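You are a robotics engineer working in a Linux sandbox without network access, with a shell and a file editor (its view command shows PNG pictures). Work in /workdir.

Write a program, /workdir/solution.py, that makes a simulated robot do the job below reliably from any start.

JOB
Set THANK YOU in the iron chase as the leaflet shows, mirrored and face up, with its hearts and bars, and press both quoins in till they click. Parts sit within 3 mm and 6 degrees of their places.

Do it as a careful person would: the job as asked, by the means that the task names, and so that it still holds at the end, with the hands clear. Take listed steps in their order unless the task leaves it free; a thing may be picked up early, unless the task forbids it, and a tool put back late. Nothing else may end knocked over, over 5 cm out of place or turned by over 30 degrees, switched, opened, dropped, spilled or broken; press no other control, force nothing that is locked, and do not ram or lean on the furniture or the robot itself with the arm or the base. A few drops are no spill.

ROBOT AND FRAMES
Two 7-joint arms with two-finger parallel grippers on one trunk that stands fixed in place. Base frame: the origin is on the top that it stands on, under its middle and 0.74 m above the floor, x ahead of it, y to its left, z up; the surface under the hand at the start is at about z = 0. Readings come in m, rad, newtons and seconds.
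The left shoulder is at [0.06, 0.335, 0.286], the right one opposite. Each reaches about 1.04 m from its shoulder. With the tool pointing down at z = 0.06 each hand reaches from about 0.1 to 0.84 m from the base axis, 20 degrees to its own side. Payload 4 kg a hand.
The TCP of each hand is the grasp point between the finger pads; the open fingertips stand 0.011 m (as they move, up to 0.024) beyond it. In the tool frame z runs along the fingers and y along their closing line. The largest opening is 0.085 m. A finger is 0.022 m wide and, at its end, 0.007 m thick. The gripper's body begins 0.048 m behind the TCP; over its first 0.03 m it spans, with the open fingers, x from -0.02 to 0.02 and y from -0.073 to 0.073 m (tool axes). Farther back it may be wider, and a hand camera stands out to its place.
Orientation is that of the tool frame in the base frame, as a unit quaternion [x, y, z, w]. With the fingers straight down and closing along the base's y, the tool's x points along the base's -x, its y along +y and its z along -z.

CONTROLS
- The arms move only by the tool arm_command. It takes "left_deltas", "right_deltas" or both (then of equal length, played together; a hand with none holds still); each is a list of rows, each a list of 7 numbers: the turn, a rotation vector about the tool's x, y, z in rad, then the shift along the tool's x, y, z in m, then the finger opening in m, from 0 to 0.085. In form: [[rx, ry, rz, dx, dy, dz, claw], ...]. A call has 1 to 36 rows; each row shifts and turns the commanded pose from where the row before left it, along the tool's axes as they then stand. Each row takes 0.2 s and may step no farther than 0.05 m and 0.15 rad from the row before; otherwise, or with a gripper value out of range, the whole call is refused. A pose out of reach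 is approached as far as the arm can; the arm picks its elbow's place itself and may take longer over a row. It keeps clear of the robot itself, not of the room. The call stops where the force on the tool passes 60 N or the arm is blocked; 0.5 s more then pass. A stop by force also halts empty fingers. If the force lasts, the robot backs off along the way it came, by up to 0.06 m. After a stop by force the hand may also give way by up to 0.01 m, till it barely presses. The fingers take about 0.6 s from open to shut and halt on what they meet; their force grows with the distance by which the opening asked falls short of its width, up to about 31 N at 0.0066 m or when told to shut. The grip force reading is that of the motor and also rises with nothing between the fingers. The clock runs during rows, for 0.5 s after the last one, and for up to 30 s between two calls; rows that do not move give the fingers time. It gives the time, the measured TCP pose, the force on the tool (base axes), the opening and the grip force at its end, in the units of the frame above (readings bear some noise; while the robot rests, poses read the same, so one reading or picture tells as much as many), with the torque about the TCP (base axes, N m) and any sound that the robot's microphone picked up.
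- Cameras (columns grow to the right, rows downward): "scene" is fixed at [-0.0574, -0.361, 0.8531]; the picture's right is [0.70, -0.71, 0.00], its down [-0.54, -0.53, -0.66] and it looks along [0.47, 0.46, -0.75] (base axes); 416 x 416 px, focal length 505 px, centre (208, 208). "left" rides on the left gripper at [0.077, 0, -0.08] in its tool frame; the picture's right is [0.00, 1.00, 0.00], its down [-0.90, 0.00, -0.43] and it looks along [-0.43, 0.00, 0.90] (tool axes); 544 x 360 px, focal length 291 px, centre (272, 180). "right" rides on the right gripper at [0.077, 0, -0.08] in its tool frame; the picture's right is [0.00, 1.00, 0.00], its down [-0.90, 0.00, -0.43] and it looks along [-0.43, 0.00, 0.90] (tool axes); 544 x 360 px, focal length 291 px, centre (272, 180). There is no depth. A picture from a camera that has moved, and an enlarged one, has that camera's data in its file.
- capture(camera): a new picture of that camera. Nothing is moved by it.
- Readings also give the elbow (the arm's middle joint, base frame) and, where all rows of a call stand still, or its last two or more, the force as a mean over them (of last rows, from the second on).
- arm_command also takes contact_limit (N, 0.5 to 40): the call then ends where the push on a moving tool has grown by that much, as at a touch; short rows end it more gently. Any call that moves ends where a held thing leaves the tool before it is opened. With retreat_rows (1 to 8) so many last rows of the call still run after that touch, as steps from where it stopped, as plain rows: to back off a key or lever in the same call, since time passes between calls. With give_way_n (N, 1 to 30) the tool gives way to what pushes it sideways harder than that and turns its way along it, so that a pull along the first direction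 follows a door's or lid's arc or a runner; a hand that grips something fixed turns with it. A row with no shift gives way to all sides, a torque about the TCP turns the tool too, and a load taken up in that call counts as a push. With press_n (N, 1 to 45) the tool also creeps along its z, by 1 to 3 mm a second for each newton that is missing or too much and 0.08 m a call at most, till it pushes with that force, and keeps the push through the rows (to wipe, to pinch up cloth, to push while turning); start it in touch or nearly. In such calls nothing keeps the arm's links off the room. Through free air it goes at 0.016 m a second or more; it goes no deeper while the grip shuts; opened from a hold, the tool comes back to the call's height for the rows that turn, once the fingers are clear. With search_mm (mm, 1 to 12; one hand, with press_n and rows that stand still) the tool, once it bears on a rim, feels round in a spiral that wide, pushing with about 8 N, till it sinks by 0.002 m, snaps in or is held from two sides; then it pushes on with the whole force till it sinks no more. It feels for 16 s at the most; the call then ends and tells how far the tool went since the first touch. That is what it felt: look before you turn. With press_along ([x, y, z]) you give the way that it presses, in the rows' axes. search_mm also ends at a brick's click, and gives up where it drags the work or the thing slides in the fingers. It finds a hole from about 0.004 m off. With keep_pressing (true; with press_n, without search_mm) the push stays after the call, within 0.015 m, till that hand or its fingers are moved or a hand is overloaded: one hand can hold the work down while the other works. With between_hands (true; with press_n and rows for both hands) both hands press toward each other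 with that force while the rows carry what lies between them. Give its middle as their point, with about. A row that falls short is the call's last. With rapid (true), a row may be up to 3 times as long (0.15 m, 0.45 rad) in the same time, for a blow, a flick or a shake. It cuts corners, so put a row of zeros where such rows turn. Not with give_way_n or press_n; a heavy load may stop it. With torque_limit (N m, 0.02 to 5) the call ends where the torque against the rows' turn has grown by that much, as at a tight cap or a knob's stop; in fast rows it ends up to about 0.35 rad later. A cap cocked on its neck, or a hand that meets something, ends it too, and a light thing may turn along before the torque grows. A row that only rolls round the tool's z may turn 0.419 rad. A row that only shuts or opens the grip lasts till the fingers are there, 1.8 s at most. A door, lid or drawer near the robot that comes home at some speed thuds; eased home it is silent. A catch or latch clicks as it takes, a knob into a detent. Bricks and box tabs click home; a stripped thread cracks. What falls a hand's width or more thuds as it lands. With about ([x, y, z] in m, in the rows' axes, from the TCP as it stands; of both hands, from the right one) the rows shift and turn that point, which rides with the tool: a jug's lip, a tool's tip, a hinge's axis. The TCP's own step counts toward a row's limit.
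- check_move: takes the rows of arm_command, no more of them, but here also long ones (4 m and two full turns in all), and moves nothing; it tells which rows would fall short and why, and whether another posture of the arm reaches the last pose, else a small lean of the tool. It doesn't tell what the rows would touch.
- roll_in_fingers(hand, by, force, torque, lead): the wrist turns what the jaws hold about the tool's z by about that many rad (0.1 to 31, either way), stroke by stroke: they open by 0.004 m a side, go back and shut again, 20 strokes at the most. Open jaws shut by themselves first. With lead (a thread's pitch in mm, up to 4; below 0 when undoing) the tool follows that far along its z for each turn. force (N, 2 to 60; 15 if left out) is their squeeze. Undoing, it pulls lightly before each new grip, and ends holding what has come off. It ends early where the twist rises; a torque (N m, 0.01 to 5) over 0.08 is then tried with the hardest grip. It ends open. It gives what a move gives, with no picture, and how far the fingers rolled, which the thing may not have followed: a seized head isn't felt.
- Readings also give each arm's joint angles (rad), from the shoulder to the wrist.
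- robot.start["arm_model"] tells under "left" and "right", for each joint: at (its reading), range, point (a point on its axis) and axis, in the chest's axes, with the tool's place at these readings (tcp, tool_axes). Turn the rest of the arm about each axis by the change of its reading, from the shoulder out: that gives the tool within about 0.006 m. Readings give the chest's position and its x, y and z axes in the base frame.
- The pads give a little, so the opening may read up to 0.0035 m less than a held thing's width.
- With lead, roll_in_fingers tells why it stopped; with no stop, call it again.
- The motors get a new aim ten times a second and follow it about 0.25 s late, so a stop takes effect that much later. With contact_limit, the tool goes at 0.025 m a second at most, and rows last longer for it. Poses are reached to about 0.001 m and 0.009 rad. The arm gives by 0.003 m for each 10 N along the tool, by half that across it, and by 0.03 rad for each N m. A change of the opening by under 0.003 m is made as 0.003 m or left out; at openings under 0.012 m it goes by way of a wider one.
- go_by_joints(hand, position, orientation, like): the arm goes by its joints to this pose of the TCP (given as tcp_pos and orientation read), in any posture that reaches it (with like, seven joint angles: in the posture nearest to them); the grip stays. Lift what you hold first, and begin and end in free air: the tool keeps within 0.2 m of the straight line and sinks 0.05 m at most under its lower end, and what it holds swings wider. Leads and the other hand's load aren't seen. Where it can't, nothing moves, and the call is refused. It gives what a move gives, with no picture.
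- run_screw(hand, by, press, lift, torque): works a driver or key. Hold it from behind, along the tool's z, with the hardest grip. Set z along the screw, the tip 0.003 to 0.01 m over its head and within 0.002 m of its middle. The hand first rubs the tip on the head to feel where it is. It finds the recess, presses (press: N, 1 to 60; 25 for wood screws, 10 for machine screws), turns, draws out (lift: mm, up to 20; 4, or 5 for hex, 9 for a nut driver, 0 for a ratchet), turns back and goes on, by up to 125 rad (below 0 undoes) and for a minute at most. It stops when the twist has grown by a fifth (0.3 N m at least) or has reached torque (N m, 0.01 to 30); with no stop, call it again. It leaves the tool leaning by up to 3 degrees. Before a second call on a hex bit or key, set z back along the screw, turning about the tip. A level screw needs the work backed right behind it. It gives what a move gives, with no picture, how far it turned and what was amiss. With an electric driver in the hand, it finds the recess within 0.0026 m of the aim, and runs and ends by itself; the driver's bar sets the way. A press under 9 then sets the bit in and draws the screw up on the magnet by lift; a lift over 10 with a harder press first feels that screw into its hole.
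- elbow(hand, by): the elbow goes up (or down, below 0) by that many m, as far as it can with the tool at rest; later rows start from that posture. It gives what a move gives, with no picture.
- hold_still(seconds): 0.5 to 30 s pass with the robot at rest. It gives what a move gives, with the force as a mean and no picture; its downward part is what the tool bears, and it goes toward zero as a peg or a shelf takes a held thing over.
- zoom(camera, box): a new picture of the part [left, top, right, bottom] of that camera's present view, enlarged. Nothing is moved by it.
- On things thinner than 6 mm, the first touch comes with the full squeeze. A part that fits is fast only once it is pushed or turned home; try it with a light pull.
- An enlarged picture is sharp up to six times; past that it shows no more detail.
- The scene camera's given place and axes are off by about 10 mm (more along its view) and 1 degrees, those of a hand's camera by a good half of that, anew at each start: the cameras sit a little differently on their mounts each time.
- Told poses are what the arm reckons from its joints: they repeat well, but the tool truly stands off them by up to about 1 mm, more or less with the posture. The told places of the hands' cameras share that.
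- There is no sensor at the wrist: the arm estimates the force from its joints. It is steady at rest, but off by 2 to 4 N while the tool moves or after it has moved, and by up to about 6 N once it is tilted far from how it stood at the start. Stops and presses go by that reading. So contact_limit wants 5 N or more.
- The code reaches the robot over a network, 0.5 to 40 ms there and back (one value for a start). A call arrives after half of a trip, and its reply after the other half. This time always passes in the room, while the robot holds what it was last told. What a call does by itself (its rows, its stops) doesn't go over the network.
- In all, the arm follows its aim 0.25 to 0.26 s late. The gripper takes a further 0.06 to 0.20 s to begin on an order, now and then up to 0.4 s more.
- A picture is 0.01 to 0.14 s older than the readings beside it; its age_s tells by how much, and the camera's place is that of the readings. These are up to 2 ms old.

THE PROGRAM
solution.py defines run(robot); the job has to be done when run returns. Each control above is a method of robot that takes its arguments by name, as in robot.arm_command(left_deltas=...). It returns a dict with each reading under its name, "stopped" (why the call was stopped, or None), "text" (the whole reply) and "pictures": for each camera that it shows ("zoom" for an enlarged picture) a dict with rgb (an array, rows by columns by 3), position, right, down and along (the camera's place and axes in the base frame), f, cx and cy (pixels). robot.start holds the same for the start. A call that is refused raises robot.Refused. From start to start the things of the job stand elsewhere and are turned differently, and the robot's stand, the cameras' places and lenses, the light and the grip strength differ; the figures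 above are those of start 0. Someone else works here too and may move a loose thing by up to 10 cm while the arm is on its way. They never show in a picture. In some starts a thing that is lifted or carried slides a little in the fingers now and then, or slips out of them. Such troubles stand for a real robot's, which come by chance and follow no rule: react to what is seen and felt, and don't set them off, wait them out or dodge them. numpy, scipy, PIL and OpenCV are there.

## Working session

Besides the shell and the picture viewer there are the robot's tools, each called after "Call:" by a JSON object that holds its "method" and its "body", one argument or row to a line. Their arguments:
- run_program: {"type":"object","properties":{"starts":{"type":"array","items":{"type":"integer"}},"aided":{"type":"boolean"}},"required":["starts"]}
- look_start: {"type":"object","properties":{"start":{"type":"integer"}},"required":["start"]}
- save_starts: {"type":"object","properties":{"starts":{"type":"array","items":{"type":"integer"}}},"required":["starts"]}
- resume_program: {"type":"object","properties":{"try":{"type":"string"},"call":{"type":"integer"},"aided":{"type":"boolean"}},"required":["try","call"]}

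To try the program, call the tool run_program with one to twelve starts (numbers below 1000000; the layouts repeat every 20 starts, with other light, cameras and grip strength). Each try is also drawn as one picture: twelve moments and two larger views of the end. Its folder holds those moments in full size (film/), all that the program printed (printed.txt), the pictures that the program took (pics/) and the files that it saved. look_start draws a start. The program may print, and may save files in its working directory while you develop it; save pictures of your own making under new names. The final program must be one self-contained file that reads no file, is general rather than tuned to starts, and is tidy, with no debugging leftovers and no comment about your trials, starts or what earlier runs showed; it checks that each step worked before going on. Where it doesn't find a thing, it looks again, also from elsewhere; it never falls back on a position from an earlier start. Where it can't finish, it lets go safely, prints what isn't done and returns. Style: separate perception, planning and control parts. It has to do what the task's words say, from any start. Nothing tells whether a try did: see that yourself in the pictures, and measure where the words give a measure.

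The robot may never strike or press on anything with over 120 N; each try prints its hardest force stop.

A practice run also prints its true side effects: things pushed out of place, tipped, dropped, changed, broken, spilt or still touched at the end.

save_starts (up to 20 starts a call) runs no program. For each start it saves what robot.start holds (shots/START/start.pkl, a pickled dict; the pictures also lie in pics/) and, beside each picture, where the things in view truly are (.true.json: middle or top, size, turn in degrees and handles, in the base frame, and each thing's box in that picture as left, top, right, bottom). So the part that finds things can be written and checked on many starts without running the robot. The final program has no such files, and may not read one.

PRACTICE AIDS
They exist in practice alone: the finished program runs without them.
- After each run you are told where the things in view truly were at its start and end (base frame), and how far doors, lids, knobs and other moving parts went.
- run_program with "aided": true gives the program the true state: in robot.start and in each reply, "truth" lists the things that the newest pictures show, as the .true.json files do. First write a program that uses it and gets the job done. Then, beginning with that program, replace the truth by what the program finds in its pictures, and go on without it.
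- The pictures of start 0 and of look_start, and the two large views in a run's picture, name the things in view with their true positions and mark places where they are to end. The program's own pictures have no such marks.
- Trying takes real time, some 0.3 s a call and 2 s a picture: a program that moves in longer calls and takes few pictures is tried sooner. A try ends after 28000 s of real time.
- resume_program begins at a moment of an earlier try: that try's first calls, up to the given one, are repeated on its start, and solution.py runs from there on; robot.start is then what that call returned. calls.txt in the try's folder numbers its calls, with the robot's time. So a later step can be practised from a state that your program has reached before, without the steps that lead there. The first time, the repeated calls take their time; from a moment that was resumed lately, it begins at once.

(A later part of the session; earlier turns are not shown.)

```bash
cd /workdir && cat src/c_vision.py
```

```text
# ================================================================ perception: pictures and edges

BRIGHT, YELLOW, RED = np.array([[0.5, 0.5, 0], [0, 1, -1], [1, -1, 0]], np.float32)     # weights of R, G and B
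SHIFT_AND_YAW, WITH_HEIGHT, ALL_WAYS = np.eye(6)[[0, 1, 5]], np.eye(6)[[0, 1, 2, 5]], np.eye(6)


class Camera:
    """What has been learnt about a hand's camera: how it truly sits, and its colour cast."""

    def __init__(self):
        self.mount = level(0, 0, 0)
        self.white = np.ones(3, np.float32)


class View:
    """One picture with the geometry to go between its pixels and the base frame."""

    def __init__(self, picture, camera, tool, opening, datum=level(0, 0, 0)):
        u, _, vt = np.linalg.svd(np.array([picture["right"], picture["down"], picture["along"]]).T)
        self.told = datum @ Pose(np.array(picture["position"], float), u @ vt)
        self.camera, self.tool, self.opening, self.raw = camera, tool, opening, picture["rgb"]
        self.f, self.centre = picture["f"], np.array([picture["cx"], picture["cy"]])
        self.size, self.copies = np.array(self.raw.shape[1::-1]), {}

    @property
    def pose(self):
        return self.told @ self.camera.mount

    def blurred(self, sigma):
        sigma = max(round(sigma * 2) / 2, 0.6)
        if sigma not in self.copies:
            self.copies[sigma] = cv2.GaussianBlur(self.raw.astype(np.float32), (0, 0), sigma)
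        return self.copies[sigma]

    @cached_property
    def clear(self):
        """The pixels that the hand's own fingers leave free."""
        mask = np.ones(self.raw.shape[:2], np.uint8)
        for box in finger_boxes(self.opening) + linkage_boxes(self.opening):
            hull = cv2.convexHull(self.project(self.tool.out(box.corners)).astype(np.int32))
            cv2.fillConvexPoly(mask, hull, 0)
        return mask > 0

    def project(self, points, pose=None):
        local = (pose or self.pose).into(points)
        return local[..., :2] / np.maximum(local[..., 2:], MM) * self.f + self.centre

    def pixel_size(self, points):
        return np.maximum(self.pose.into(points)[..., 2], MM) / self.f

    def shows(self, pixels, margin=2):
        within = np.all((pixels > margin) & (pixels < self.size - margin), axis=-1)
        at = np.clip(pixels, 0, self.size - 1).astype(int)
        return within & self.clear[at[..., 1], at[..., 0]]

    def share_of(self, points):
        return float(self.shows(self.project(points)).mean())

    def colours_at(self, pixels, sigma=0.0):
        """White-balanced colours at a two-dimensional array of pixel positions."""
        at = np.clip(pixels - 0.5, -1e4, 1e4).astype(np.float32)
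        colours = cv2.remap(self.blurred(sigma), at[..., 0], at[..., 1], cv2.INTER_CUBIC, None, cv2.BORDER_REPLICATE)
        return np.maximum(colours, 0) / self.camera.white

    def plan(self, frame, half, cell):
        """The picture laid flat on the frame's x-y plane (x along columns, y along rows), and where it is valid."""
        nx, ny = (int(round(h / cell)) for h in half)
        grid = np.zeros((2 * ny + 1, 2 * nx + 1, 3))
        grid[..., 0], grid[..., 1] = np.meshgrid(np.arange(-nx, nx + 1), np.arange(-ny, ny + 1))
        pixels = self.project(frame.out(grid * cell))
        return self.colours_at(pixels, 0.4 * cell / self.pixel_size(frame.p)), self.shows(pixels)

    def ground(self, pixel, height):
        """The point at that height which the pixel shows."""
        ray = self.pose.R @ np.r_[(pixel - self.centre) / self.f, 1]
        return self.pose.p + ray * (height - self.pose.p[2]) / min(ray[2], -0.2)


def neutral_colour(views):
    """The colour that the grey table takes in these views, scaled to a mean of one."""
    pixels = np.vstack([v.raw[::4, ::4][v.clear[::4, ::4]] for v in views]) + 1.0
    pixels = pixels[pixels.mean(1) > np.percentile(pixels.mean(1), 20)]
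    return np.median(pixels / pixels.mean(1, keepdims=True), axis=0).astype(np.float32)


def box_means(image, size, cell):
    """For every pixel, the image's mean over a box of this size (m) round it."""
    return cv2.blur(image, tuple(2 * int(s / cell / 2) + 1 for s in size))


def at_offset(image, offset, cell):
    """For every pixel, the image's value this far (m) from it."""
    return np.roll(image, [-int(round(o / cell)) for o in offset], axis=(1, 0))


def peaks(scores, least, spacing):
    """The (row, column) of the local maxima over that score, the highest first."""
    found = np.argwhere((scores == ndimage.maximum_filter(scores, spacing)) & (scores > least))
    return found[np.argsort(-scores[tuple(found.T)])]


class Prism:
    """Upright walls on closed outlines, whose inside lies to their left.

    The tone is the colour that grows across an edge on the way out; without one, any change counts.
    A dark prism shows only as a silhouette, so its foot is seen where a wall faces the eye.
    """

    def __init__(self, outlines, top, tone=None, dark_down_to=None, spacing=1.5 * MM):
        points, along, sides = [], [], []
        for outline in outlines:
            for a, b in zip(outline, np.roll(outline, -1, axis=0)):
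                count = max(int(length(b - a) / spacing) - 1, 1)
                points += [a + (b - a) * (k + 1) / (count + 1) for k in range(count)]
                along += [unit(b - a)] * count
                sides += [sides[-1] + 1 if sides else 0] * count
        self.points, self.along = np.c_[points, np.full(len(points), top)], np.c_[along, np.zeros(len(along))]
        self.outward, self.sides, self.tone = np.cross(self.along, UP), np.array(sides), tone
        self.depth = 0.0 if dark_down_to is None else top - dark_down_to

    def edges(self, eye):
        facing = np.sum((eye - self.points) * self.outward, axis=1) > 0
        return self.points - np.outer(facing, UP * self.depth)


@dataclass
class Trace:
    """A prism's points and the edges found for them in one view."""
    view: View
    prism: Prism
    points: np.ndarray
    pixels: np.ndarray
    normals: np.ndarray
    pixel_size: np.ndarray
    seen: np.ndarray
    weights: np.ndarray

    def errors(self, pose, eye=None):
        """How far the points lie off their edges, in mm."""
        off = self.view.project(pose.out(self.points), eye) - self.pixels
        return np.sum(off * self.normals, axis=1) * self.pixel_size / MM

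    def hits(self, pose):
        return self.weights * np.exp(-(self.errors(pose) / (0.3 + 0.5 * self.pixel_size / MM)) ** 2)


def trace_edges(view, prism, pose, reach, screens=()):
    """Seeks each of the prism's edges in the view, within reach (m) of where the pose puts it."""
    points = prism.edges(pose.into(view.pose.p))
    placed = pose.out(points)
    pixels, pixel_size = view.project(placed), view.pixel_size(placed)
    normals = unit(view.project(placed + MM * prism.along @ pose.R.T) - pixels)[:, ::-1] * [1, -1]
    normals *= np.sign(np.sum((view.project(placed + MM * prism.outward @ pose.R.T) - pixels) * normals, 1))[:, None]
    grain = max(0.3 * MM / np.median(pixel_size), 1.0)
    span = float(np.clip(reach / np.median(pixel_size), 2 * grain, 60))
    steps, stride = np.linspace(-span, span, 2 * int(1.5 * span / grain) + 3, retstep=True)
    colours = view.colours_at(pixels[:, None] + normals[:, None] * steps[:, None], 0.6 * grain)
    slope = np.gradient(colours, stride / grain, axis=1) / (colours.mean((1, 2), keepdims=True) + 30)
    slope = np.sqrt(np.mean(slope ** 2, axis=2)) if prism.tone is None else slope @ prism.tone
    best = np.clip(np.argmax(slope * np.exp(-0.7 * (steps / span) ** 2), axis=1), 1, len(steps) - 2)
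    before, peak, after = (slope[np.arange(len(best)), best + k] for k in (-1, 0, 1))
    nudge = (before - after) / np.minimum(2 * (before - 2 * peak + after), -1e-9)
    seen = view.shows(pixels, 1 + span)
    for screen in screens:
        seen &= ~screen.hides(view.pose.p, placed)
    offset = steps[best] + stride * np.clip(nudge, -1.5, 1.5)
    weights = np.clip(peak / 0.03, 0, 1) * (np.abs(nudge) < 1.5) * seen
    return Trace(view, prism, points, pixels + normals * offset[:, None], normals, pixel_size, seen, weights)


def nudged(pose, change):
    """The pose shifted by change[:3] (mm) and turned by change[3:] (0.02 rad), both in the base's axes."""
    return Pose(pose.p + MM * change[:3], turn(0.02 * change[3:]) @ pose.R)


def fit_edges(views, prisms, pose, reaches, ways=SHIFT_AND_YAW, screens=()):
    """Moves the pose, in the given ways, till the prisms' edges lie on those of the views. Gives it and the traces."""
    for reach in reaches:
        traces = [trace_edges(view, prism, pose, reach * MM, screens) for view in views for prism in prisms]
        weights = np.concatenate([t.weights / (0.5 + t.pixel_size / MM) for t in traces]) ** 2
        errors, *others = (np.concatenate([t.errors(moved) for t in traces])
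                           for moved in [pose] + [nudged(pose, way) for way in ways])
        slopes, change = (np.array(others) - errors).T, np.zeros(len(ways))
        for _ in range(6):
            trusted = slopes.T * weights / (1 + ((errors + slopes @ change) / (0.3 * reach)) ** 2)
            change = np.linalg.solve(trusted @ slopes + 0.02 * np.eye(len(ways)), -trusted @ errors)
        pose = nudged(pose, change @ ways)
    return pose, traces


def support(traces, pose, side=None):
    """The share of the points in view (all, or those of one side) that lie on a clear edge."""
    hits = np.concatenate([t.hits(pose)[t.seen & ((t.prism.sides == side) | (side is None))] for t in traces])
    return float(hits.mean()) if len(hits) else 0.0


# ================================================================ perception: the chase, the cameras, the leaflet

CHASE_FRAME = Prism((rectangle(*(CHASE_INSIDE + 2 * WALL)), rectangle(*CHASE_INSIDE)[::-1]), WALL_HEIGHT, BRIGHT,
                    dark_down_to=0.0, spacing=6 * MM)
LEAFLET_SHEET = Prism((rectangle(*LEAFLET),), 0.0, -BRIGHT, spacing=25 * MM)
FACING_ROBOT = -np.pi / 2


def chase_scores(view, frame, half, cell):
    """For each place in the frame's plane: how much darker a chase's walls are there than what borders them."""
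    colours, valid = view.plan(frame, half, cell)
    flat = np.log(colours.mean(2) + 8)
    scores = np.zeros_like(flat)
    for axis in (0, 1):
        order = slice(None, None, 1 - 2 * axis)
        means = box_means(flat, (7 * MM, 25 * MM)[order], cell)
        for side, run in product((-1, 1), np.array([-0.38, 0.0, 0.38]) * CHASE_INSIDE[1 - axis]):
            wall, inner, outer = (at_offset(means, (side * (CHASE_INSIDE[axis] / 2 + off), run)[order], cell)
                                  for off in (WALL / 2, -9 * MM, WALL + 8 * MM))
            contrast = np.minimum(inner, outer + 0.2) - wall
            seen = at_offset(valid, (side * (CHASE_INSIDE[axis] / 2 + WALL), run)[order], cell)
            scores += np.sign(contrast) * np.sqrt(np.abs(contrast)) * seen
    return scores


def match_chase(view, around, half, yaws, cell=2 * MM):
    """The best place for the chase in one view, within half (m) of a pose."""
    best, found = -np.inf, around
    for yaw in yaws:
        frame = level(*around.p[:2], FLOOR + WALL_HEIGHT, around.yaw + yaw)
        rim = int(0.1 / cell)
        scores = cv2.GaussianBlur(chase_scores(view, frame, (half + 0.1, half + 0.1), cell), (0, 0), 1.5)
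        scores = scores[rim:-rim, rim:-rim]
        row, column = np.unravel_index(scores.argmax(), scores.shape)
        if scores.max() > best:
            place = frame.out(np.r_[(np.array([column, row]) - len(scores) // 2) * cell, 0])
            best, found = scores.max(), level(*place[:2], FLOOR, frame.yaw)
    return found


def find_chase(view):
    """The chase as this one view shows it, or None."""
    ahead = level(*view.ground(view.centre, FLOOR), FACING_ROBOT)
    rough = match_chase(view, ahead, 0.3, np.radians(np.arange(-48, 49, 6)), 3 * MM)
    pose, traces = fit_edges([view], [CHASE_FRAME], rough, (7, 5, 3, 1.5, 1), WITH_HEIGHT)
    found = support(traces, pose) * traces[0].seen.mean() > 0.6 and abs(pose.p[2] - FLOOR) < 0.025
    return pose.at_height(FLOOR) if found else None


def calibrate(camera, views, chase):
    """Finds the camera's mount and the chase together, from views of it from several sides. Gives the chase."""
    traces = []
    for view in views:
        rough = match_chase(view, chase, 0.03, [0.0])
        pose, (trace,) = fit_edges([view], [CHASE_FRAME], rough, (6, 4, 2.5, 1.5), WITH_HEIGHT)
        if support([trace], pose) > 0.5 and trace.seen.mean() > 0.6:
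            traces.append(trace)
    if len(traces) < 4:
        return None
    for reach in (1.5, 0.8, 0.8):
        def moved(change):
            mount = camera.mount @ Pose(MM * change[:3], turn(0.005 * change[3:6]))
            return mount, nudged(chase, change[6:] @ SHIFT_AND_YAW)

        def errors(change):
            mount, pose = moved(change)
            return np.concatenate([t.errors(pose, t.view.told @ mount) * t.weights for t in traces])
        camera.mount, chase = moved(least_squares(errors, np.zeros(9), loss="soft_l1", f_scale=0.3).x)
        traces = [trace_edges(view, CHASE_FRAME, chase, reach * MM) for view in views]
    return chase if support(traces, chase) > 0.6 else None


def leaflet_at(foot):
    """The pose of the leaflet's sheet when the middle of its lower edge lies there."""
    return foot.turned(turn([LEAFLET_SLOPE, 0, 0])) @ level(0, LEAFLET[1] / 2, 0)


def find_leaflet(views, chase):
    """The pose of the leaflet's sheet, which stands somewhere behind the chase; or None."""
    places = chase.at_height(0).out([(x, y, 0) for x in np.arange(-0.3, 0.3, 0.012) for y in np.arange(0.05, 0.4, 0.01)])
    best, rough = -np.inf, None
    for yaw in chase.yaw + np.radians(np.arange(-20, 21, 4)):
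        sheet, scores = leaflet_at(level(0, 0, 0, yaw)), np.zeros(len(places))
        for view in views:
            inner, outer = (view.project(places[:, None] + sheet.out(LEAFLET_SHEET.points + off * LEAFLET_SHEET.outward))
                            for off in (-0.008, 0.014))
            contrast = np.log((view.colours_at(inner).mean(2) + 8) / (view.colours_at(outer).mean(2) + 8))
            scores += np.sum(np.clip(contrast, -0.3, 0.3) * view.shows(inner) * view.shows(outer), axis=1)
        if scores.max() > best:
            best, rough = scores.max(), sheet.shifted(places[scores.argmax()])
    pose, traces = fit_edges(views, [LEAFLET_SHEET], rough, (15, 10, 6, 4))
    return pose if sum(t.hits(pose).sum() for t in traces) > 15 else None
```

```bash
cd /workdir && cat src/d_find.py
```

```text
# ================================================================ perception: the parts

PATCH = 37                                      # side of a block's template, in mm
BLOCK_YAWS = np.radians(np.arange(0, 360, 7.5))


def looks_like(material, colours):
    """How well each colour suits the material, from 0 to 1."""
    mean = colours.mean(-1) + 15
    yellow, red = colours @ YELLOW / mean, colours @ RED / mean
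    margin = {"type": np.minimum(yellow - 0.14, yellow - 0.7 * red),
              "wood": np.minimum(red - 0.1, red - 0.9 * yellow),
              "brass": np.minimum(yellow - 0.1, yellow - 1.5 * red),
              "steel": 0.16 - np.maximum(np.abs(yellow), np.abs(red))}[material]
    return np.clip(margin / 0.08, 0, 1)


@lru_cache
def block_templates():
    """For each block and yaw: the bare wood on its top, with zero mean and unit length, and the pixels that count."""
    labels, templates, masks = list(product(BLOCKS.values(), BLOCK_YAWS)), [], []

    def painted(outlines, yaw):
        canvas = np.zeros((4 * PATCH, 4 * PATCH), np.float32)
        corners = [np.round((o @ spin(yaw)[:2, :2].T / MM * 4 + 2 * PATCH - 0.5) * 8).astype(np.int32) for o in outlines]
        return cv2.resize(cv2.fillPoly(canvas, corners, 1.0, shift=3), (PATCH, PATCH), interpolation=cv2.INTER_AREA)

    for kind, yaw in labels:
        wood = cv2.GaussianBlur(painted([rectangle(*kind.size[:2]), *kind.face], yaw), (0, 0), 0.9).ravel()
        mask = painted([rectangle(*kind.size[:2] + 4 * MM)], yaw).ravel() > 0.5
        templates.append(unit((wood - wood[mask].mean()) * mask))
        masks.append(mask)
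    return labels, np.array(templates, np.float32), np.array(masks, np.float32)


def read_block(yellow, row, column, play=7):
    """The block that best explains a plan (1 mm cells) near that cell: its match, kind, yaw and offset (m)."""
    labels, templates, masks = block_templates()
    reach = PATCH // 2 + play
    patch = cv2.getRectSubPix(yellow, (2 * reach + 1,) * 2, (float(column), float(row)))
    windows = np.lib.stride_tricks.sliding_window_view(patch, (PATCH, PATCH)).reshape(-1, PATCH ** 2)
    spread = windows ** 2 @ masks.T - (windows @ masks.T) ** 2 / masks.sum(1)
    matches = windows @ templates.T / np.sqrt(np.maximum(spread, 1.0))
    window, label = np.unravel_index(matches.argmax(), matches.shape)
    return (matches.max(), *labels[label], (np.array(divmod(window, 2 * play + 1))[::-1] - play) * MM)


def plan_of(view, height, cell, screens):
    """A square plan of what the view shows at that height: its frame, its colours and where it is valid."""
    middle = view.ground(view.size * [0.5, 0.4], height)
    half = min(1.25 * view.size[0] / 2 * view.pixel_size(middle), 0.4)
    frame = level(*middle)
    colours, valid = view.plan(frame, (half, half), cell)
    for screen in screens:
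        steps = np.linspace(-half, half, 100)
        grid = np.dstack([*np.meshgrid(steps, steps), np.zeros((100, 100))])
        valid &= cv2.resize(screen.hides(view.pose.p, frame.out(grid)).astype(np.uint8), valid.shape) == 0
    return frame, colours, valid


def sight_blocks(view, screens):
    """Guesses at upright blocks in one view, each with its score."""
    height = TRAY_FLOOR / 2 + BLOCKS["K"].size[2] + RELIEF / 2
    frame, colours, valid = plan_of(view, height, MM, screens)
    yellow = np.ascontiguousarray(colours @ YELLOW)
    wood = looks_like("type", colours) * valid
    spread = np.minimum(*(ndimage.minimum_filter1d(box_means(wood, (24 * MM, 9 * MM)[::order], MM), 13, axis)
                          for order, axis in ((1, 0), (-1, 1))))
    for row, column in peaks(cv2.GaussianBlur(spread, (0, 0), 4), 0.12, 15)[:40]:
        match, kind, yaw, offset = read_block(yellow, row, column)
        if match > 0.6:
            top = frame.out(np.r_[(np.array([column, row]) - len(valid) // 2) * MM + offset, 0])
            yield match, Part(kind, level(*top[:2], height - (kind.size[2] + RELIEF) / 2, yaw))


def sight_boxes(view, kinds, screens, cell=1.5 * MM):
    """Guesses at plain boxes of these kinds in one view, each with its score."""
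    height = TRAY_FLOOR / 2 + np.mean([kind.size[2] for kind in kinds])
    frame, colours, valid = plan_of(view, height, cell, screens)
    logs, middle = np.log(colours + 15), len(valid) // 2
    suits = {m: (looks_like(m, colours) * valid).astype(np.float32) for m in {kind.material for kind in kinds}}
    best = {kind: np.zeros((2, *valid.shape), np.float32) for kind in kinds}
    for degrees in range(0, 90, 5):
        def turned(image, by=degrees):
            return cv2.warpAffine(image, cv2.getRotationMatrix2D((middle, middle), by, 1), valid.shape)
        flat, seen = turned(logs), turned(valid.astype(np.float32)) > 0.99
        slopes = [np.sqrt(cv2.transform(cv2.Sobel(cv2.blur(flat, size), -1, *way, scale=1 / 8) ** 2, np.ones((1, 3)) / 3))
                  for way, size in (((1, 0), (1, 3)), ((0, 1), (3, 1)))]
        edges = [np.clip((slopes[k] - slopes[1 - k]) / 0.05, 0, 1) * seen for k in (0, 1)]
        for kind, order in product(kinds, (1, -1)):
            size = kind.size[:2][::order]
            score = box_means(turned(suits[kind.material]), size * 0.7, cell)
            score *= 1 - box_means(np.maximum(*edges), np.maximum(size - 9 * MM, 0), cell)
            for axis in (0, 1):
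                sides = box_means(edges[axis], size * (1 - AXES[axis, :2]) * 0.85, cell)
                offset = size * AXES[axis, :2] / 2
                score *= np.sqrt(np.abs(at_offset(sides, offset, cell) * at_offset(sides, -offset, cell)))
            score = turned(score, -degrees)
            better = score > best[kind][0]
            best[kind][0][better], best[kind][1][better] = score[better], degrees + 45 * (1 - order)
    for kind, (scores, degrees) in best.items():
        for row, column in peaks(scores, 0.12, 13)[:4]:
            top = frame.out(np.r_[(np.array([column, row]) - middle) * cell, 0])
            pose = level(*top[:2], height - kind.size[2] / 2, np.radians(degrees[row, column]))
            yield scores[row, column], Part(kind, pose)


@lru_cache
def prisms_of(kind):
    """The edges on a part's top: of its body, and of its letter if it has one."""
    top = kind.size[2] / 2
    body = Prism([rectangle(*kind.size[:2])], top, {"type": -YELLOW, "wood": -RED}.get(kind.material, -BRIGHT))
    return [body] + ([Prism(kind.face, top + RELIEF, YELLOW, dark_down_to=top)] if kind.face else [])


def top_colours(view, part, across=(-0.3, 0.3)):
    """Colours along lines on the part's top that run its long way, at these shares of its width."""
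    order = 1 if part.kind.size[0] > part.kind.size[1] else -1
    points = [[(*(run, off)[::order], 0.5) for run in np.linspace(-0.28, 0.28, 9)] for off in across]
    return view.colours_at(view.project(part.pose.out(np.array(points) * part.kind.size)))


def shows_slot(view, part):
    shades = top_colours(view, part, np.arange(-8, 9) / 40).mean((1, 2))
    return shades[5:-5].min() < 0.85 * shades[[0, -1]].min()


def proof(part, traces):
    """How surely the traces of one view show this part at its pose, from 0 to 1."""
    if part.kind.face:
        return min(support(traces[1:], part.pose), 0.3 + support(traces[:1], part.pose))
    view, sides = traces[0].view, [support(traces, part.pose, side) for side in range(4)]
    colour = looks_like(part.kind.material, top_colours(view, part)).mean()
    slot = not part.kind.slotted or shows_slot(view, part)
    return min(np.mean(sides), min(sides) + 0.35, colour + 0.3) * slot


def fit_part(part, views, reaches, ways=SHIFT_AND_YAW, screens=()):
    """The part moved in those ways till it fits the views, and with the sureness that they give it."""
    prisms = prisms_of(part.kind)
    pose, traces = fit_edges(views, prisms, part.pose, reaches, ways, screens)
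    proofs = [proof(part.at(pose), traces[k:k + len(prisms)]) for k in range(0, len(traces), len(prisms))]
    return Part(part.kind, pose, float(np.mean(proofs)))


def surest(parts):
    return max(parts, key=lambda part: part.sure)


def overlap(a, b):
    return min(a.box.distance(b.pose.p), b.box.distance(a.pose.p)) < 2 * MM


def guess_parts(view, screens):
    """Guesses at the upright parts in a wide view, the likeliest first."""
    guesses = (*sight_blocks(view, screens), *sight_boxes(view, FURNITURE, screens))
    return [part for _, part in sorted(guesses, key=lambda guess: -guess[0]) if view.share_of(part.box.corners) > 0.7]


def slid_to(part, view, foot):
    """The part moved along the line of sight to its top, till it rests at that height."""
    ray = part.pose.out(UP * part.kind.size[2] / 2) - view.pose.p
    return part.at(part.pose.shifted(ray * (foot - part.foot) / ray[2]))


def examine(guess, view):
    """What a close view shows where the guess lies. A block's letter is read anew."""
    options = [guess]
    if guess.kind.face:
        frame = level(*guess.pose.out(UP * (guess.kind.size[2] + RELIEF) / 2))
        _, kind, yaw, offset = read_block(view.plan(frame, (0.03, 0.03), MM)[0] @ YELLOW, 30, 30)
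        options += [Part(kind, level(*guess.pose.p + np.r_[offset, 0], yaw + flip)) for flip in (0, np.pi)]
    return surest(fit_part(option, [view], (4, 2.5, 1.5, 0.8)) for option in options)


def locate(guess, views, floors):
    """The same from two close views, which give the height too."""
    part = fit_part(examine(guess, views[-1]), views, (3, 1.5, 0.8), WITH_HEIGHT)
    floor = min(floors, key=lambda height: abs(height - part.foot))
    return fit_part(slid_to(part, views[-1], floor), views, (0.8,)) if abs(floor - part.foot) < 2.5 * MM else part


def see_held(part, view):
    """The part between the fingers, which may have slid or turned along their pads."""
    x, y, z = view.tool.R.T
    ways = np.array([[*x, 0, 0, 0], [*y, 0, 0, 0], [*z, 0, 0, 0], [0, 0, 0, *y]])
    best = fit_part(part, [view], (2.5, 1.5, 0.8, 0.8), ways)
    for slide, sink, tip in product((0, -4, 4, -8, 8), (0, 4), (0, -8, 8)):
        if best.sure < 0.75:
            guess = part.at(nudged(part.pose, np.array([slide, 0, sink, tip]) @ ways))
            best = surest([best, fit_part(guess, [view], (2.5, 1.5, 0.8, 0.8), ways)])
    return best


def see_in_chase(parts, view, chase):
    """The parts as a view of the chase shows them, measured against the chase in that same view."""
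    screens = [part.box for part in parts]
    seen, traces = fit_edges([view], [CHASE_FRAME], chase, (2, 1, 0.8), screens=screens)
    seen = seen if support(traces, seen) > 0.5 else chase
    fits = [fit_part(part.at(seen @ chase.inverse() @ part.pose), [view], (2.5, 1.5, 0.8)) for part in parts]
    return [part.at(chase @ seen.inverse() @ part.pose) for part in fits]


def is_bare(views, spot, radius, screens):
    """Whether the nearest view that shows all the ground round the spot shows no edge on it."""
    corners = spot.out(np.c_[rectangle(2 * radius, 2 * radius), np.zeros(4)])
    for view in sorted(views, key=lambda view: length(view.pose.p - spot.p)):
        if view.share_of(corners) == 1 and not any(screen.hides(view.pose.p, corners).any() for screen in screens):
            colours, valid = view.plan(spot, (radius, radius), 2 * MM)
            flat = cv2.blur(np.log(colours + 15), (2, 2))
            return valid.all() and np.hypot(*np.gradient(flat, axis=(0, 1))).max() < 0.05
    return False
```

```bash
cd /workdir && cat src/e_plan.py
```

```text
# ================================================================ planning: the scene, reach and routes

DOWN = np.diag([-1.0, 1.0, -1.0])
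UPPER_ARM, FOREARM, LINK = 0.421, 0.314, 0.09
HOVER = 0.05                    # the hand comes down on everything from this far above it
ROW_TURN = 0.135                # rad a row
SLACK = 0.06                    # rad that a chosen pose leaves to every joint


def column(foot, radius, height):
    """Four boxes that together make an eight-sided column."""
    half = np.array([radius, radius * np.tan(np.pi / 8)])
    return [box_between((*-half, 0), (*half, height), foot.turned(spin(k * np.pi / 4))) for k in range(4)]


class Scene:
    """What is known to stand on the table."""

    def __init__(self, shoulders):
        self.robot = [box_between((-0.022, -0.022, 0), (0.022, 0.022, 0.9), Pose(AXES[0] * 0.008, turn([0, -0.15, 0]))),
                      box_between((-0.1, -0.036, 0), (0.082, 0.036, 0.095)), *column(level(0, 0, 0), 0.06, 0.06),
                      *(box for shoulder in shoulders for box in column(level(*shoulder[:2], 0), 0.052, 0.2))]
        self.chase = self.leaflet = None
        self.parts, self.filled, self.views = [], {}, []

    @property
    def leaflet_box(self):
        return box_between((*-LEAFLET / 2, -0.09), (*LEAFLET / 2, 0), self.leaflet)

    @property
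    def screens(self):
        return [self.leaflet_box, *self.robot] if self.leaflet else []

    def obstacles(self, but=None, floor=0.0):
        """All that the hand must keep off. Till the leaflet is found, that is everything below its height."""
        if not self.leaflet:
            floor = LEAFLET[1] * np.sin(LEAFLET_SLOPE) + 0.01
        boxes = [box_between((-2, -2, -1), (2, 2, floor)), *self.robot]
        if self.leaflet:
            inner, outer = CHASE_INSIDE / 2, CHASE_INSIDE / 2 + WALL
            boxes += [self.leaflet_box.grown(8 * MM),
                      box_between((-2, 0.16, 0), (2, 1, 1), level(*self.leaflet.p[:2], 0, self.leaflet.yaw)),
                      box_between((*-CHASE_PLATE / 2, -FLOOR), (*CHASE_PLATE / 2, 0), self.chase)]
            boxes += [box_between((*side * low, 0), (*side * outer, WALL_HEIGHT), self.chase) for side in (-1, 1)
                      for low in (np.array([inner[0], -outer[1]]), np.array([-outer[0], inner[1]]))]
        return Solid.of(boxes + [part.box for part in self.parts + list(self.filled.values()) if part is not but])

    def floors_at(self, point):
        """The heights at which a part may rest there."""
        return [FLOOR] if np.all(np.abs(self.chase.into(point)[:2]) < CHASE_PLATE / 2) else [0.0, TRAY_FLOOR]

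    def home_of(self, slot, part):
        """The slot's pose; of a symmetric part's two, the one that it is nearer to."""
        home = self.chase @ slot.pose
        return home.turned(spin(np.pi)) if part.kind.symmetric and home.R[:, 0] @ part.pose.R[:, 0] < 0 else home

    def misfit(self, slot, part):
        """How the part lies off its slot: the offset in the chase's axes, and the angle."""
        home = self.home_of(slot, part)
        return (part.pose.p - home.p) @ self.chase.R, home.angle_to(part.pose)

    def best_for(self, slot):
        """The loose part to work on for this slot, if one is known."""
        home = self.chase @ slot.pose
        return max((part for part in self.parts if part.kind is slot.kind), default=None,
                   key=lambda part: min(part.sure, 0.8) - 0.2 * home.apart(part.pose))

    def update(self, old, new):
        self.parts = [part for part in self.parts if part is not old] + [new] * (new is not None)
        return new


def tool_axes(yaw, pitch=0.0):
    """Fingers down, turned about the upright and then leant about their closing line."""
    return spin(yaw) @ DOWN @ turn([0, pitch, 0])


def lean_and_yaw(tool):
    axis = np.cross(UP, -tool.R[:, 2])
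    lean = unit(axis) * np.arctan2(length(axis), -tool.R[2, 2])
    return lean, Pose(tool.p, turn(-lean) @ tool.R @ DOWN).yaw


@lru_cache
def hand_boxes(opening):
    return finger_boxes(opening) + linkage_boxes(opening) + HAND_BODY


def link_between(a, b):
    along = unit(b - a)
    across = unit(np.cross(UP, along))
    return Box(Pose((a + b) / 2, np.array([along, across, np.cross(along, across)]).T), np.array([length(b - a), LINK, LINK]))


@dataclass(frozen=True, eq=False)
class Limb:
    """An arm with its elbow up, as far as planning needs it."""
    side: str
    shoulder: np.ndarray

    @property
    def outward(self):
        return np.sign(self.shoulder[1])

    def posture(self, tool):
        """The elbow, the wrist, the joints' angles, and how far (rad) these are from their limits."""
        wrist = tool.out([0, 0, -WRIST])
        reach = wrist - self.shoulder
        span = np.clip(length(reach), 0.2, UPPER_ARM + FOREARM - MM)
        ahead = unit(reach * [1, 1, 0])
        stoop = (np.arccos(unit(reach)[2])
                 - np.arccos((UPPER_ARM ** 2 + span ** 2 - FOREARM ** 2) / (2 * UPPER_ARM * span)))
        elbow = self.shoulder + UPPER_ARM * (np.sin(stoop) * ahead + np.cos(stoop) * UP)
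        flex = np.arccos((span ** 2 - UPPER_ARM ** 2 - FOREARM ** 2) / (2 * UPPER_ARM * FOREARM))
        hinge = np.cross(unit(wrist - elbow), tool.R[:, 2])
        bend = np.arccos(np.clip(unit(wrist - elbow) @ tool.R[:, 2], -1, 1))
        twist = np.arctan2(hinge @ tool.R[:, 0], -hinge @ tool.R[:, 1])
        slack = min(stoop - 0.05, flex - 0.45, 2.45 - flex, 2.05 - bend, hinge @ np.cross(UP, ahead) - 0.08,
                    2.8 - abs(twist))
        bearing = np.arctan2(ahead[1], ahead[0])
        return elbow, wrist, [-self.outward * bearing, stoop, 0.0, flex, 0.0, bend, -self.outward * twist], slack

    def slack(self, tool):
        return self.posture(tool)[3]

    def awkwardness(self, tool):
        _, _, joints, slack = self.posture(tool)
        return 0.1 * abs(joints[6] - 1) + 2 * max(0.25 - slack, 0)

    def room(self, tool, hand, obstacles):
        """How far the hand (a solid in the tool's axes) and the links stay from the obstacles."""
        elbow, wrist, _, _ = self.posture(tool)
        links = Solid.of([link_between(self.shoulder, elbow), link_between(elbow, wrist)])
        return min(hand.at(tool).gap(obstacles), links.gap(obstacles))

    def room_down_to(self, tool, opening, obstacles):
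        """The same on the way straight down to the pose; below zero if that is out of reach."""
        poses = [tool.shifted(UP * rise) for rise in (0, HOVER, 0.01, 0.022)]
        if min(self.slack(pose) for pose in poses[:2]) < SLACK:
            return -1.0
        hand = Solid.of(hand_boxes(opening))
        room = self.room(tool, hand, obstacles)
        return min(room, *(hand.at(pose).gap(obstacles) for pose in poses[1:])) if room > 0 else room

    @property
    def rest_pose(self):
        return Pose(self.shoulder * [1, 1, 0] + [0.37, 0.1 * self.outward, 0.33], tool_axes(self.outward * np.pi / 2))


def glide(start, goal, stride, via=None, long_way=False):
    """The poses, a row apart, from start to goal. The tool leans and turns evenly on the way."""
    (lean0, yaw0), (lean1, yaw1) = lean_and_yaw(start), lean_and_yaw(goal)
    swing = wrap(yaw1 - yaw0)
    swing -= long_way * np.sign(swing) * 2 * np.pi
    points = np.array([start.p, goal.p] if via is None else [start.p, via, goal.p])
    runs = np.r_[0, np.cumsum(length(np.diff(points, axis=0)) + 1e-9)]
    count = int(max(runs[-1] / stride, np.hypot(swing, length(lean1 - lean0)) / ROW_TURN)) + 1
    return [Pose(np.array([np.interp(share * runs[-1], runs, column) for column in points.T]),
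                 turn(lean0 + share * (lean1 - lean0)) @ spin(yaw0 + share * swing) @ DOWN)
            for share in np.arange(1, count + 1) / count]


def plan_route(limb, start, goal, hand, obstacles, stride):
    """The shortest of a few ways that stays in reach and clear of the obstacles; or None."""
    least_slack = min(limb.slack(start) - 0.02, limb.slack(goal) - 0.02, 0.0)
    least_room = min(0.8 * limb.room(start, hand, obstacles) - MM, 0.8 * limb.room(goal, hand, obstacles), 6 * MM)
    height = max(start.p[2], goal.p[2])
    vias = product(np.arange(0.15, 0.6, 0.1), np.arange(-0.55, 0.6, 0.1), (height, height + 0.08))
    vias = sorted(map(np.array, vias), key=lambda via: length(via - start.p) + length(via - goal.p))
    for via, long_way in product([None] + vias[:60], (False, True)):
        path = glide(start, goal, stride, via, long_way)
        if (all(limb.slack(pose) > least_slack for pose in path)
                and all(limb.room(pose, hand, obstacles) > least_room for pose in path)):
            return path
    return None


def viewpoints(limb, scene, target, distance, yaw, slant):
    """Tool poses whose camera looks at the target, the nearest to the yaw and slant wished first."""
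    obstacles, hand = scene.obstacles(), Solid.of(hand_boxes(OPEN))
    changes = product(np.radians(np.arange(-150, 181, 30)), (0, -0.15, 0.15, 0.3, 0.45, -0.3), (1, 0.85, 1.2))
    for swing, nod, scale in sorted(changes, key=lambda c: 0.5 * abs(c[0]) + 2 * abs(c[1]) + 2 * abs(c[2] - 1)):
        axes = tool_axes(yaw + swing, LENS_TILT - slant - nod)
        tool = Pose(target - axes @ LENS.out(UP * distance * scale), axes)
        if (limb.slack(tool) > SLACK and limb.room(tool, hand, obstacles) > 0.015
                and not any(screen.hides(tool.out(LENS.p), target) for screen in scene.screens)):
            yield tool


# ================================================================ planning: grips, transfers and pushes

LEANS = np.radians([0, *range(10, 61, 10), *range(-10, -61, -10)])
LEAST_ROOM = 0.3 * MM


@dataclass(frozen=True)
class Method:
    """How a kind of part is brought to its slot. Lengths are in mm."""
    across: int                 # the part's axis along which the fingers close
    tips: float                 # the fingertips' height above its foot
    set_off: tuple = (0, 0)     # where it is set down, seen from its slot: the fingers need that room
    along: float = 0            # how far to the right of its middle it is taken
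    push_tips: float = 0        # the fingertips' height when they push it home; a quoin isn't pushed


def method_for(kind):
    return {LONG_BAR: Method(1, 5, (16, -5), 48, 9.5), SIDE_BAR: Method(1, 7, (7, -9), 0, 9.5),
            BRASS_QUOIN: Method(0, 13), STEEL_QUOIN: Method(1, 13)}.get(kind, Method(1, 10, (5, -11), 0, 7.5))


@dataclass(frozen=True, eq=False)
class Pick:
    limb: Limb
    tool: Pose
    width: float                # of the part between the fingers
    opening: float              # with which they come down
    cost: float


@dataclass(frozen=True, eq=False)
class Transfer:
    pick: Pick
    target: Pose                # of the part
    cost: float
    final: bool = False         # into the chase, not to a place on the way


def gripping(part, across, sign, lean, tips, along):
    """The tool closed on that axis of the part, its tips' middle at that height and that far to the side."""
    closing = sign * part.pose.R[:, across]
    sideways = unit(np.cross(part.pose.R[:, across], UP))
    axes = np.array([-sign * sideways, closing, np.cross(-sign * sideways, closing)]).T @ turn([0, lean, 0])
    middle = part.pose.at_height(part.foot + tips).p + along * sideways
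    return Pose(middle - axes[:, 2] * tip_reach(part.kind.size[across]), axes)


def shortfall(room, wished):
    return max(1 - room / wished, 0)


def plan_picks(hands, scene, part, grips):
    """The ways to take the part with these grips (cost, axis, tool). Hands: each limb with its tool's pose."""
    obstacles = scene.obstacles(part, min(part.foot, TRAY_FLOOR))
    for (limb, (now, surcharge)), (cost, across, tool) in product(hands.items(), grips):
        width = part.kind.size[across]
        for spare in (16 * MM, 9 * MM, 5 * MM):
            opening = round(min(width + spare, OPEN), 4)
            room = limb.room_down_to(tool, opening, obstacles)
            if room > 2 * MM or room == -1:
                break
        if room > LEAST_ROOM:
            cost += (surcharge + limb.awkwardness(tool) + shortfall(room, 4 * MM) + shortfall(spare, 16 * MM)
                     + 0.05 * now.angle_to(tool))
            yield Pick(limb, tool, width, opening, cost)


def upright_grips(part, across, tips, alongs):
    """Grips on a part that stays the way up that it is. On a tray the fingertips keep above its rim."""
    top = part.box.corners[:, 2].max() - part.foot - (RELIEF if part.kind.face else 0)
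    if part.foot > TRAY_FLOOR / 2 or part.kind.face:
        tips = max(tips, TRAY_RIM + MM - part.foot)
    for sign, lean, rise, (shift, along) in product((1, -1), LEANS, np.arange(0, 7, 2) * MM, alongs):
        height = tips + rise + 0.25 * PAD * abs(np.sin(lean))
        if height - PAD / 2 * abs(np.sin(lean)) < top - 4 * MM and height < top - 2 * MM:
            cost = 3 * abs(lean) + 0.15 * (rise + abs(shift)) / MM
            yield cost, across, gripping(part, across, sign, lean, height, along + shift)


def setting_cost(limb, tool, width, obstacles):
    """What it costs to set a part down with the tool there and let go; infinite where that can't be done."""
    room = limb.room_down_to(tool, round(width + 4 * MM, 4), obstacles)
    return limb.awkwardness(tool) + shortfall(room, 1.5 * MM) if room > LEAST_ROOM else np.inf


def direct_transfers(hands, scene, part, slot):
    """The ways to bring the part to its slot with one grip."""
    method, obstacles = method_for(part.kind), scene.obstacles(part)
    target = scene.chase @ slot.pose.shifted(np.r_[method.set_off, 0] * MM)
    for end in (1, -1) if part.kind.symmetric else (1,):
        goal = target.turned(spin(np.pi * (end < 0)))
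        alongs = [(shift * MM, end * method.along * MM) for shift in (0, -3, 3)]
        grips = list(upright_grips(part, method.across, method.tips * MM, alongs))
        for pick in plan_picks(hands, scene, part, grips):
            cost = setting_cost(pick.limb, goal @ part.pose.inverse() @ pick.tool, pick.width, obstacles)
            if cost < np.inf:
                yield Transfer(pick, goal, pick.cost + cost, final=True)


def free_spots(scene, part):
    """Places of bare, even ground with room for the part and the hand; the handiest first."""
    radius, obstacles = length(part.kind.size[:2]) / 2 + 0.025, scene.obstacles(part, -0.05)
    space = Solid.of(column(level(0, 0, 0), radius, 0.15))
    spots = [level(x, y, 0) for x in np.arange(0.12, 0.56, 0.03) for y in np.arange(-0.42, 0.43, 0.03)]
    rated = sorted((spot.apart(scene.chase) + 0.3 * spot.apart(part.pose) - 3 * room, k) for k, spot in enumerate(spots)
                   if (room := space.at(spot).gap(obstacles, 0.06)) > 0)
    chosen = []
    for _, k in rated:
        if all(spots[k].apart(other) > 0.05 for other in chosen) and is_bare(scene.views, spots[k], radius, scene.screens):
            chosen.append(spots[k])
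            yield spots[k]


def staging_transfers(hands, scene, part, slot):
    """The ways to bring the part to a free spot, where it can be taken anew."""
    kind, grips = part.kind, []
    for across in (axis for axis in (0, 1) if kind.size[axis] < OPEN - 8 * MM):
        play = max(kind.size[1 - across] / 2 - 12 * MM, 5 * MM)
        alongs = [(share * 3 * MM, share * (play - 3 * MM)) for share in (0, -1, 1)]
        grips += upright_grips(part, across, min(method_for(kind).tips, 10) * MM, alongs)
    picks = sorted(plan_picks(hands, scene, part, grips), key=lambda pick: pick.cost)[:12]
    obstacles = scene.obstacles(part)
    for rank, spot in enumerate(islice(free_spots(scene, part), 6)):
        for pick, swing in product(picks, np.radians([0, 45, -45, 90, -90, 180])):
            goal = level(*spot.p[:2], kind.size[2] / 2, scene.chase.yaw + swing)
            tool = goal @ part.pose.inverse() @ pick.tool
            cost = pick.cost + setting_cost(pick.limb, tool, pick.width, obstacles) + 0.1 * rank + 0.1 * abs(swing)
            if cost < np.inf:
                yield Transfer(pick, goal, cost + 4 + 3 * shortfall(pick.limb.slack(tool), 0.3))


def plan_transfers(hands, scene, part, slot):
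    """The ways to bring the part on toward its slot, the best first."""
    direct = sorted(direct_transfers(hands, scene, part, slot), key=lambda transfer: transfer.cost)
    yield from direct[:8]
    yield from sorted(staging_transfers(hands, scene, part, slot), key=lambda transfer: transfer.cost)[:8]


@dataclass(frozen=True, eq=False)
class Push:
    """A stroke of the shut fingertips, and where it leaves the part."""
    start: Pose
    end: Pose
    moved: Part


def plan_push(limb, now, scene, part, slot, axis):
    """The best stroke that drives the part to the far wall (axis 1) or the left one (axis 0); or None."""
    way, side = scene.chase.R[:, axis] * (2 * axis - 1), scene.chase.R[:, 1 - axis]
    tips, obstacles = method_for(part.kind).push_tips * MM, scene.obstacles(part)
    home, thick = scene.home_of(slot, part), tips + TIP_LENGTH < part.kind.size[2]
    back, home_back = (min(Part(part.kind, pose).box.corners @ way) for pose in (part.pose, home))
    options = []
    for quarter, shift, run_up in product(range(4), (0, -3, 3, -6, 6), (3, 1.5)):
        lead = (FINGER if thick else TIP) if quarter % 2 != axis else PAD / 2
        middle = Pose(part.pose.p + side * shift * MM, tool_axes(scene.chase.yaw + quarter * np.pi / 2))
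        middle = middle.at_height(FLOOR + tips + tip_reach(0))
        start, stop = (middle.shifted(way * (face - lead - middle.p @ way)) for face in (back - run_up * MM, home_back))
        room = limb.room_down_to(start, 0.0, obstacles)
        if room > LEAST_ROOM:
            room = min(room, Solid.of(hand_boxes(0.0)).at(stop).gap(obstacles) + MM)
            cost = (2 * shortfall(room, 2.5 * MM) + 0.04 * abs(shift) + 0.3 * (run_up < 3) + 0.2 * now.angle_to(start)
                    + limb.awkwardness(start))
            options.append((cost, start, stop.shifted(way * 2.5 * MM)))
    if not options:
        return None
    moved = Pose(part.pose.p + way * ((home.p - part.pose.p) @ way), home.R)
    return Push(*min(options, key=lambda option: option[0])[1:], part.at(moved))
```

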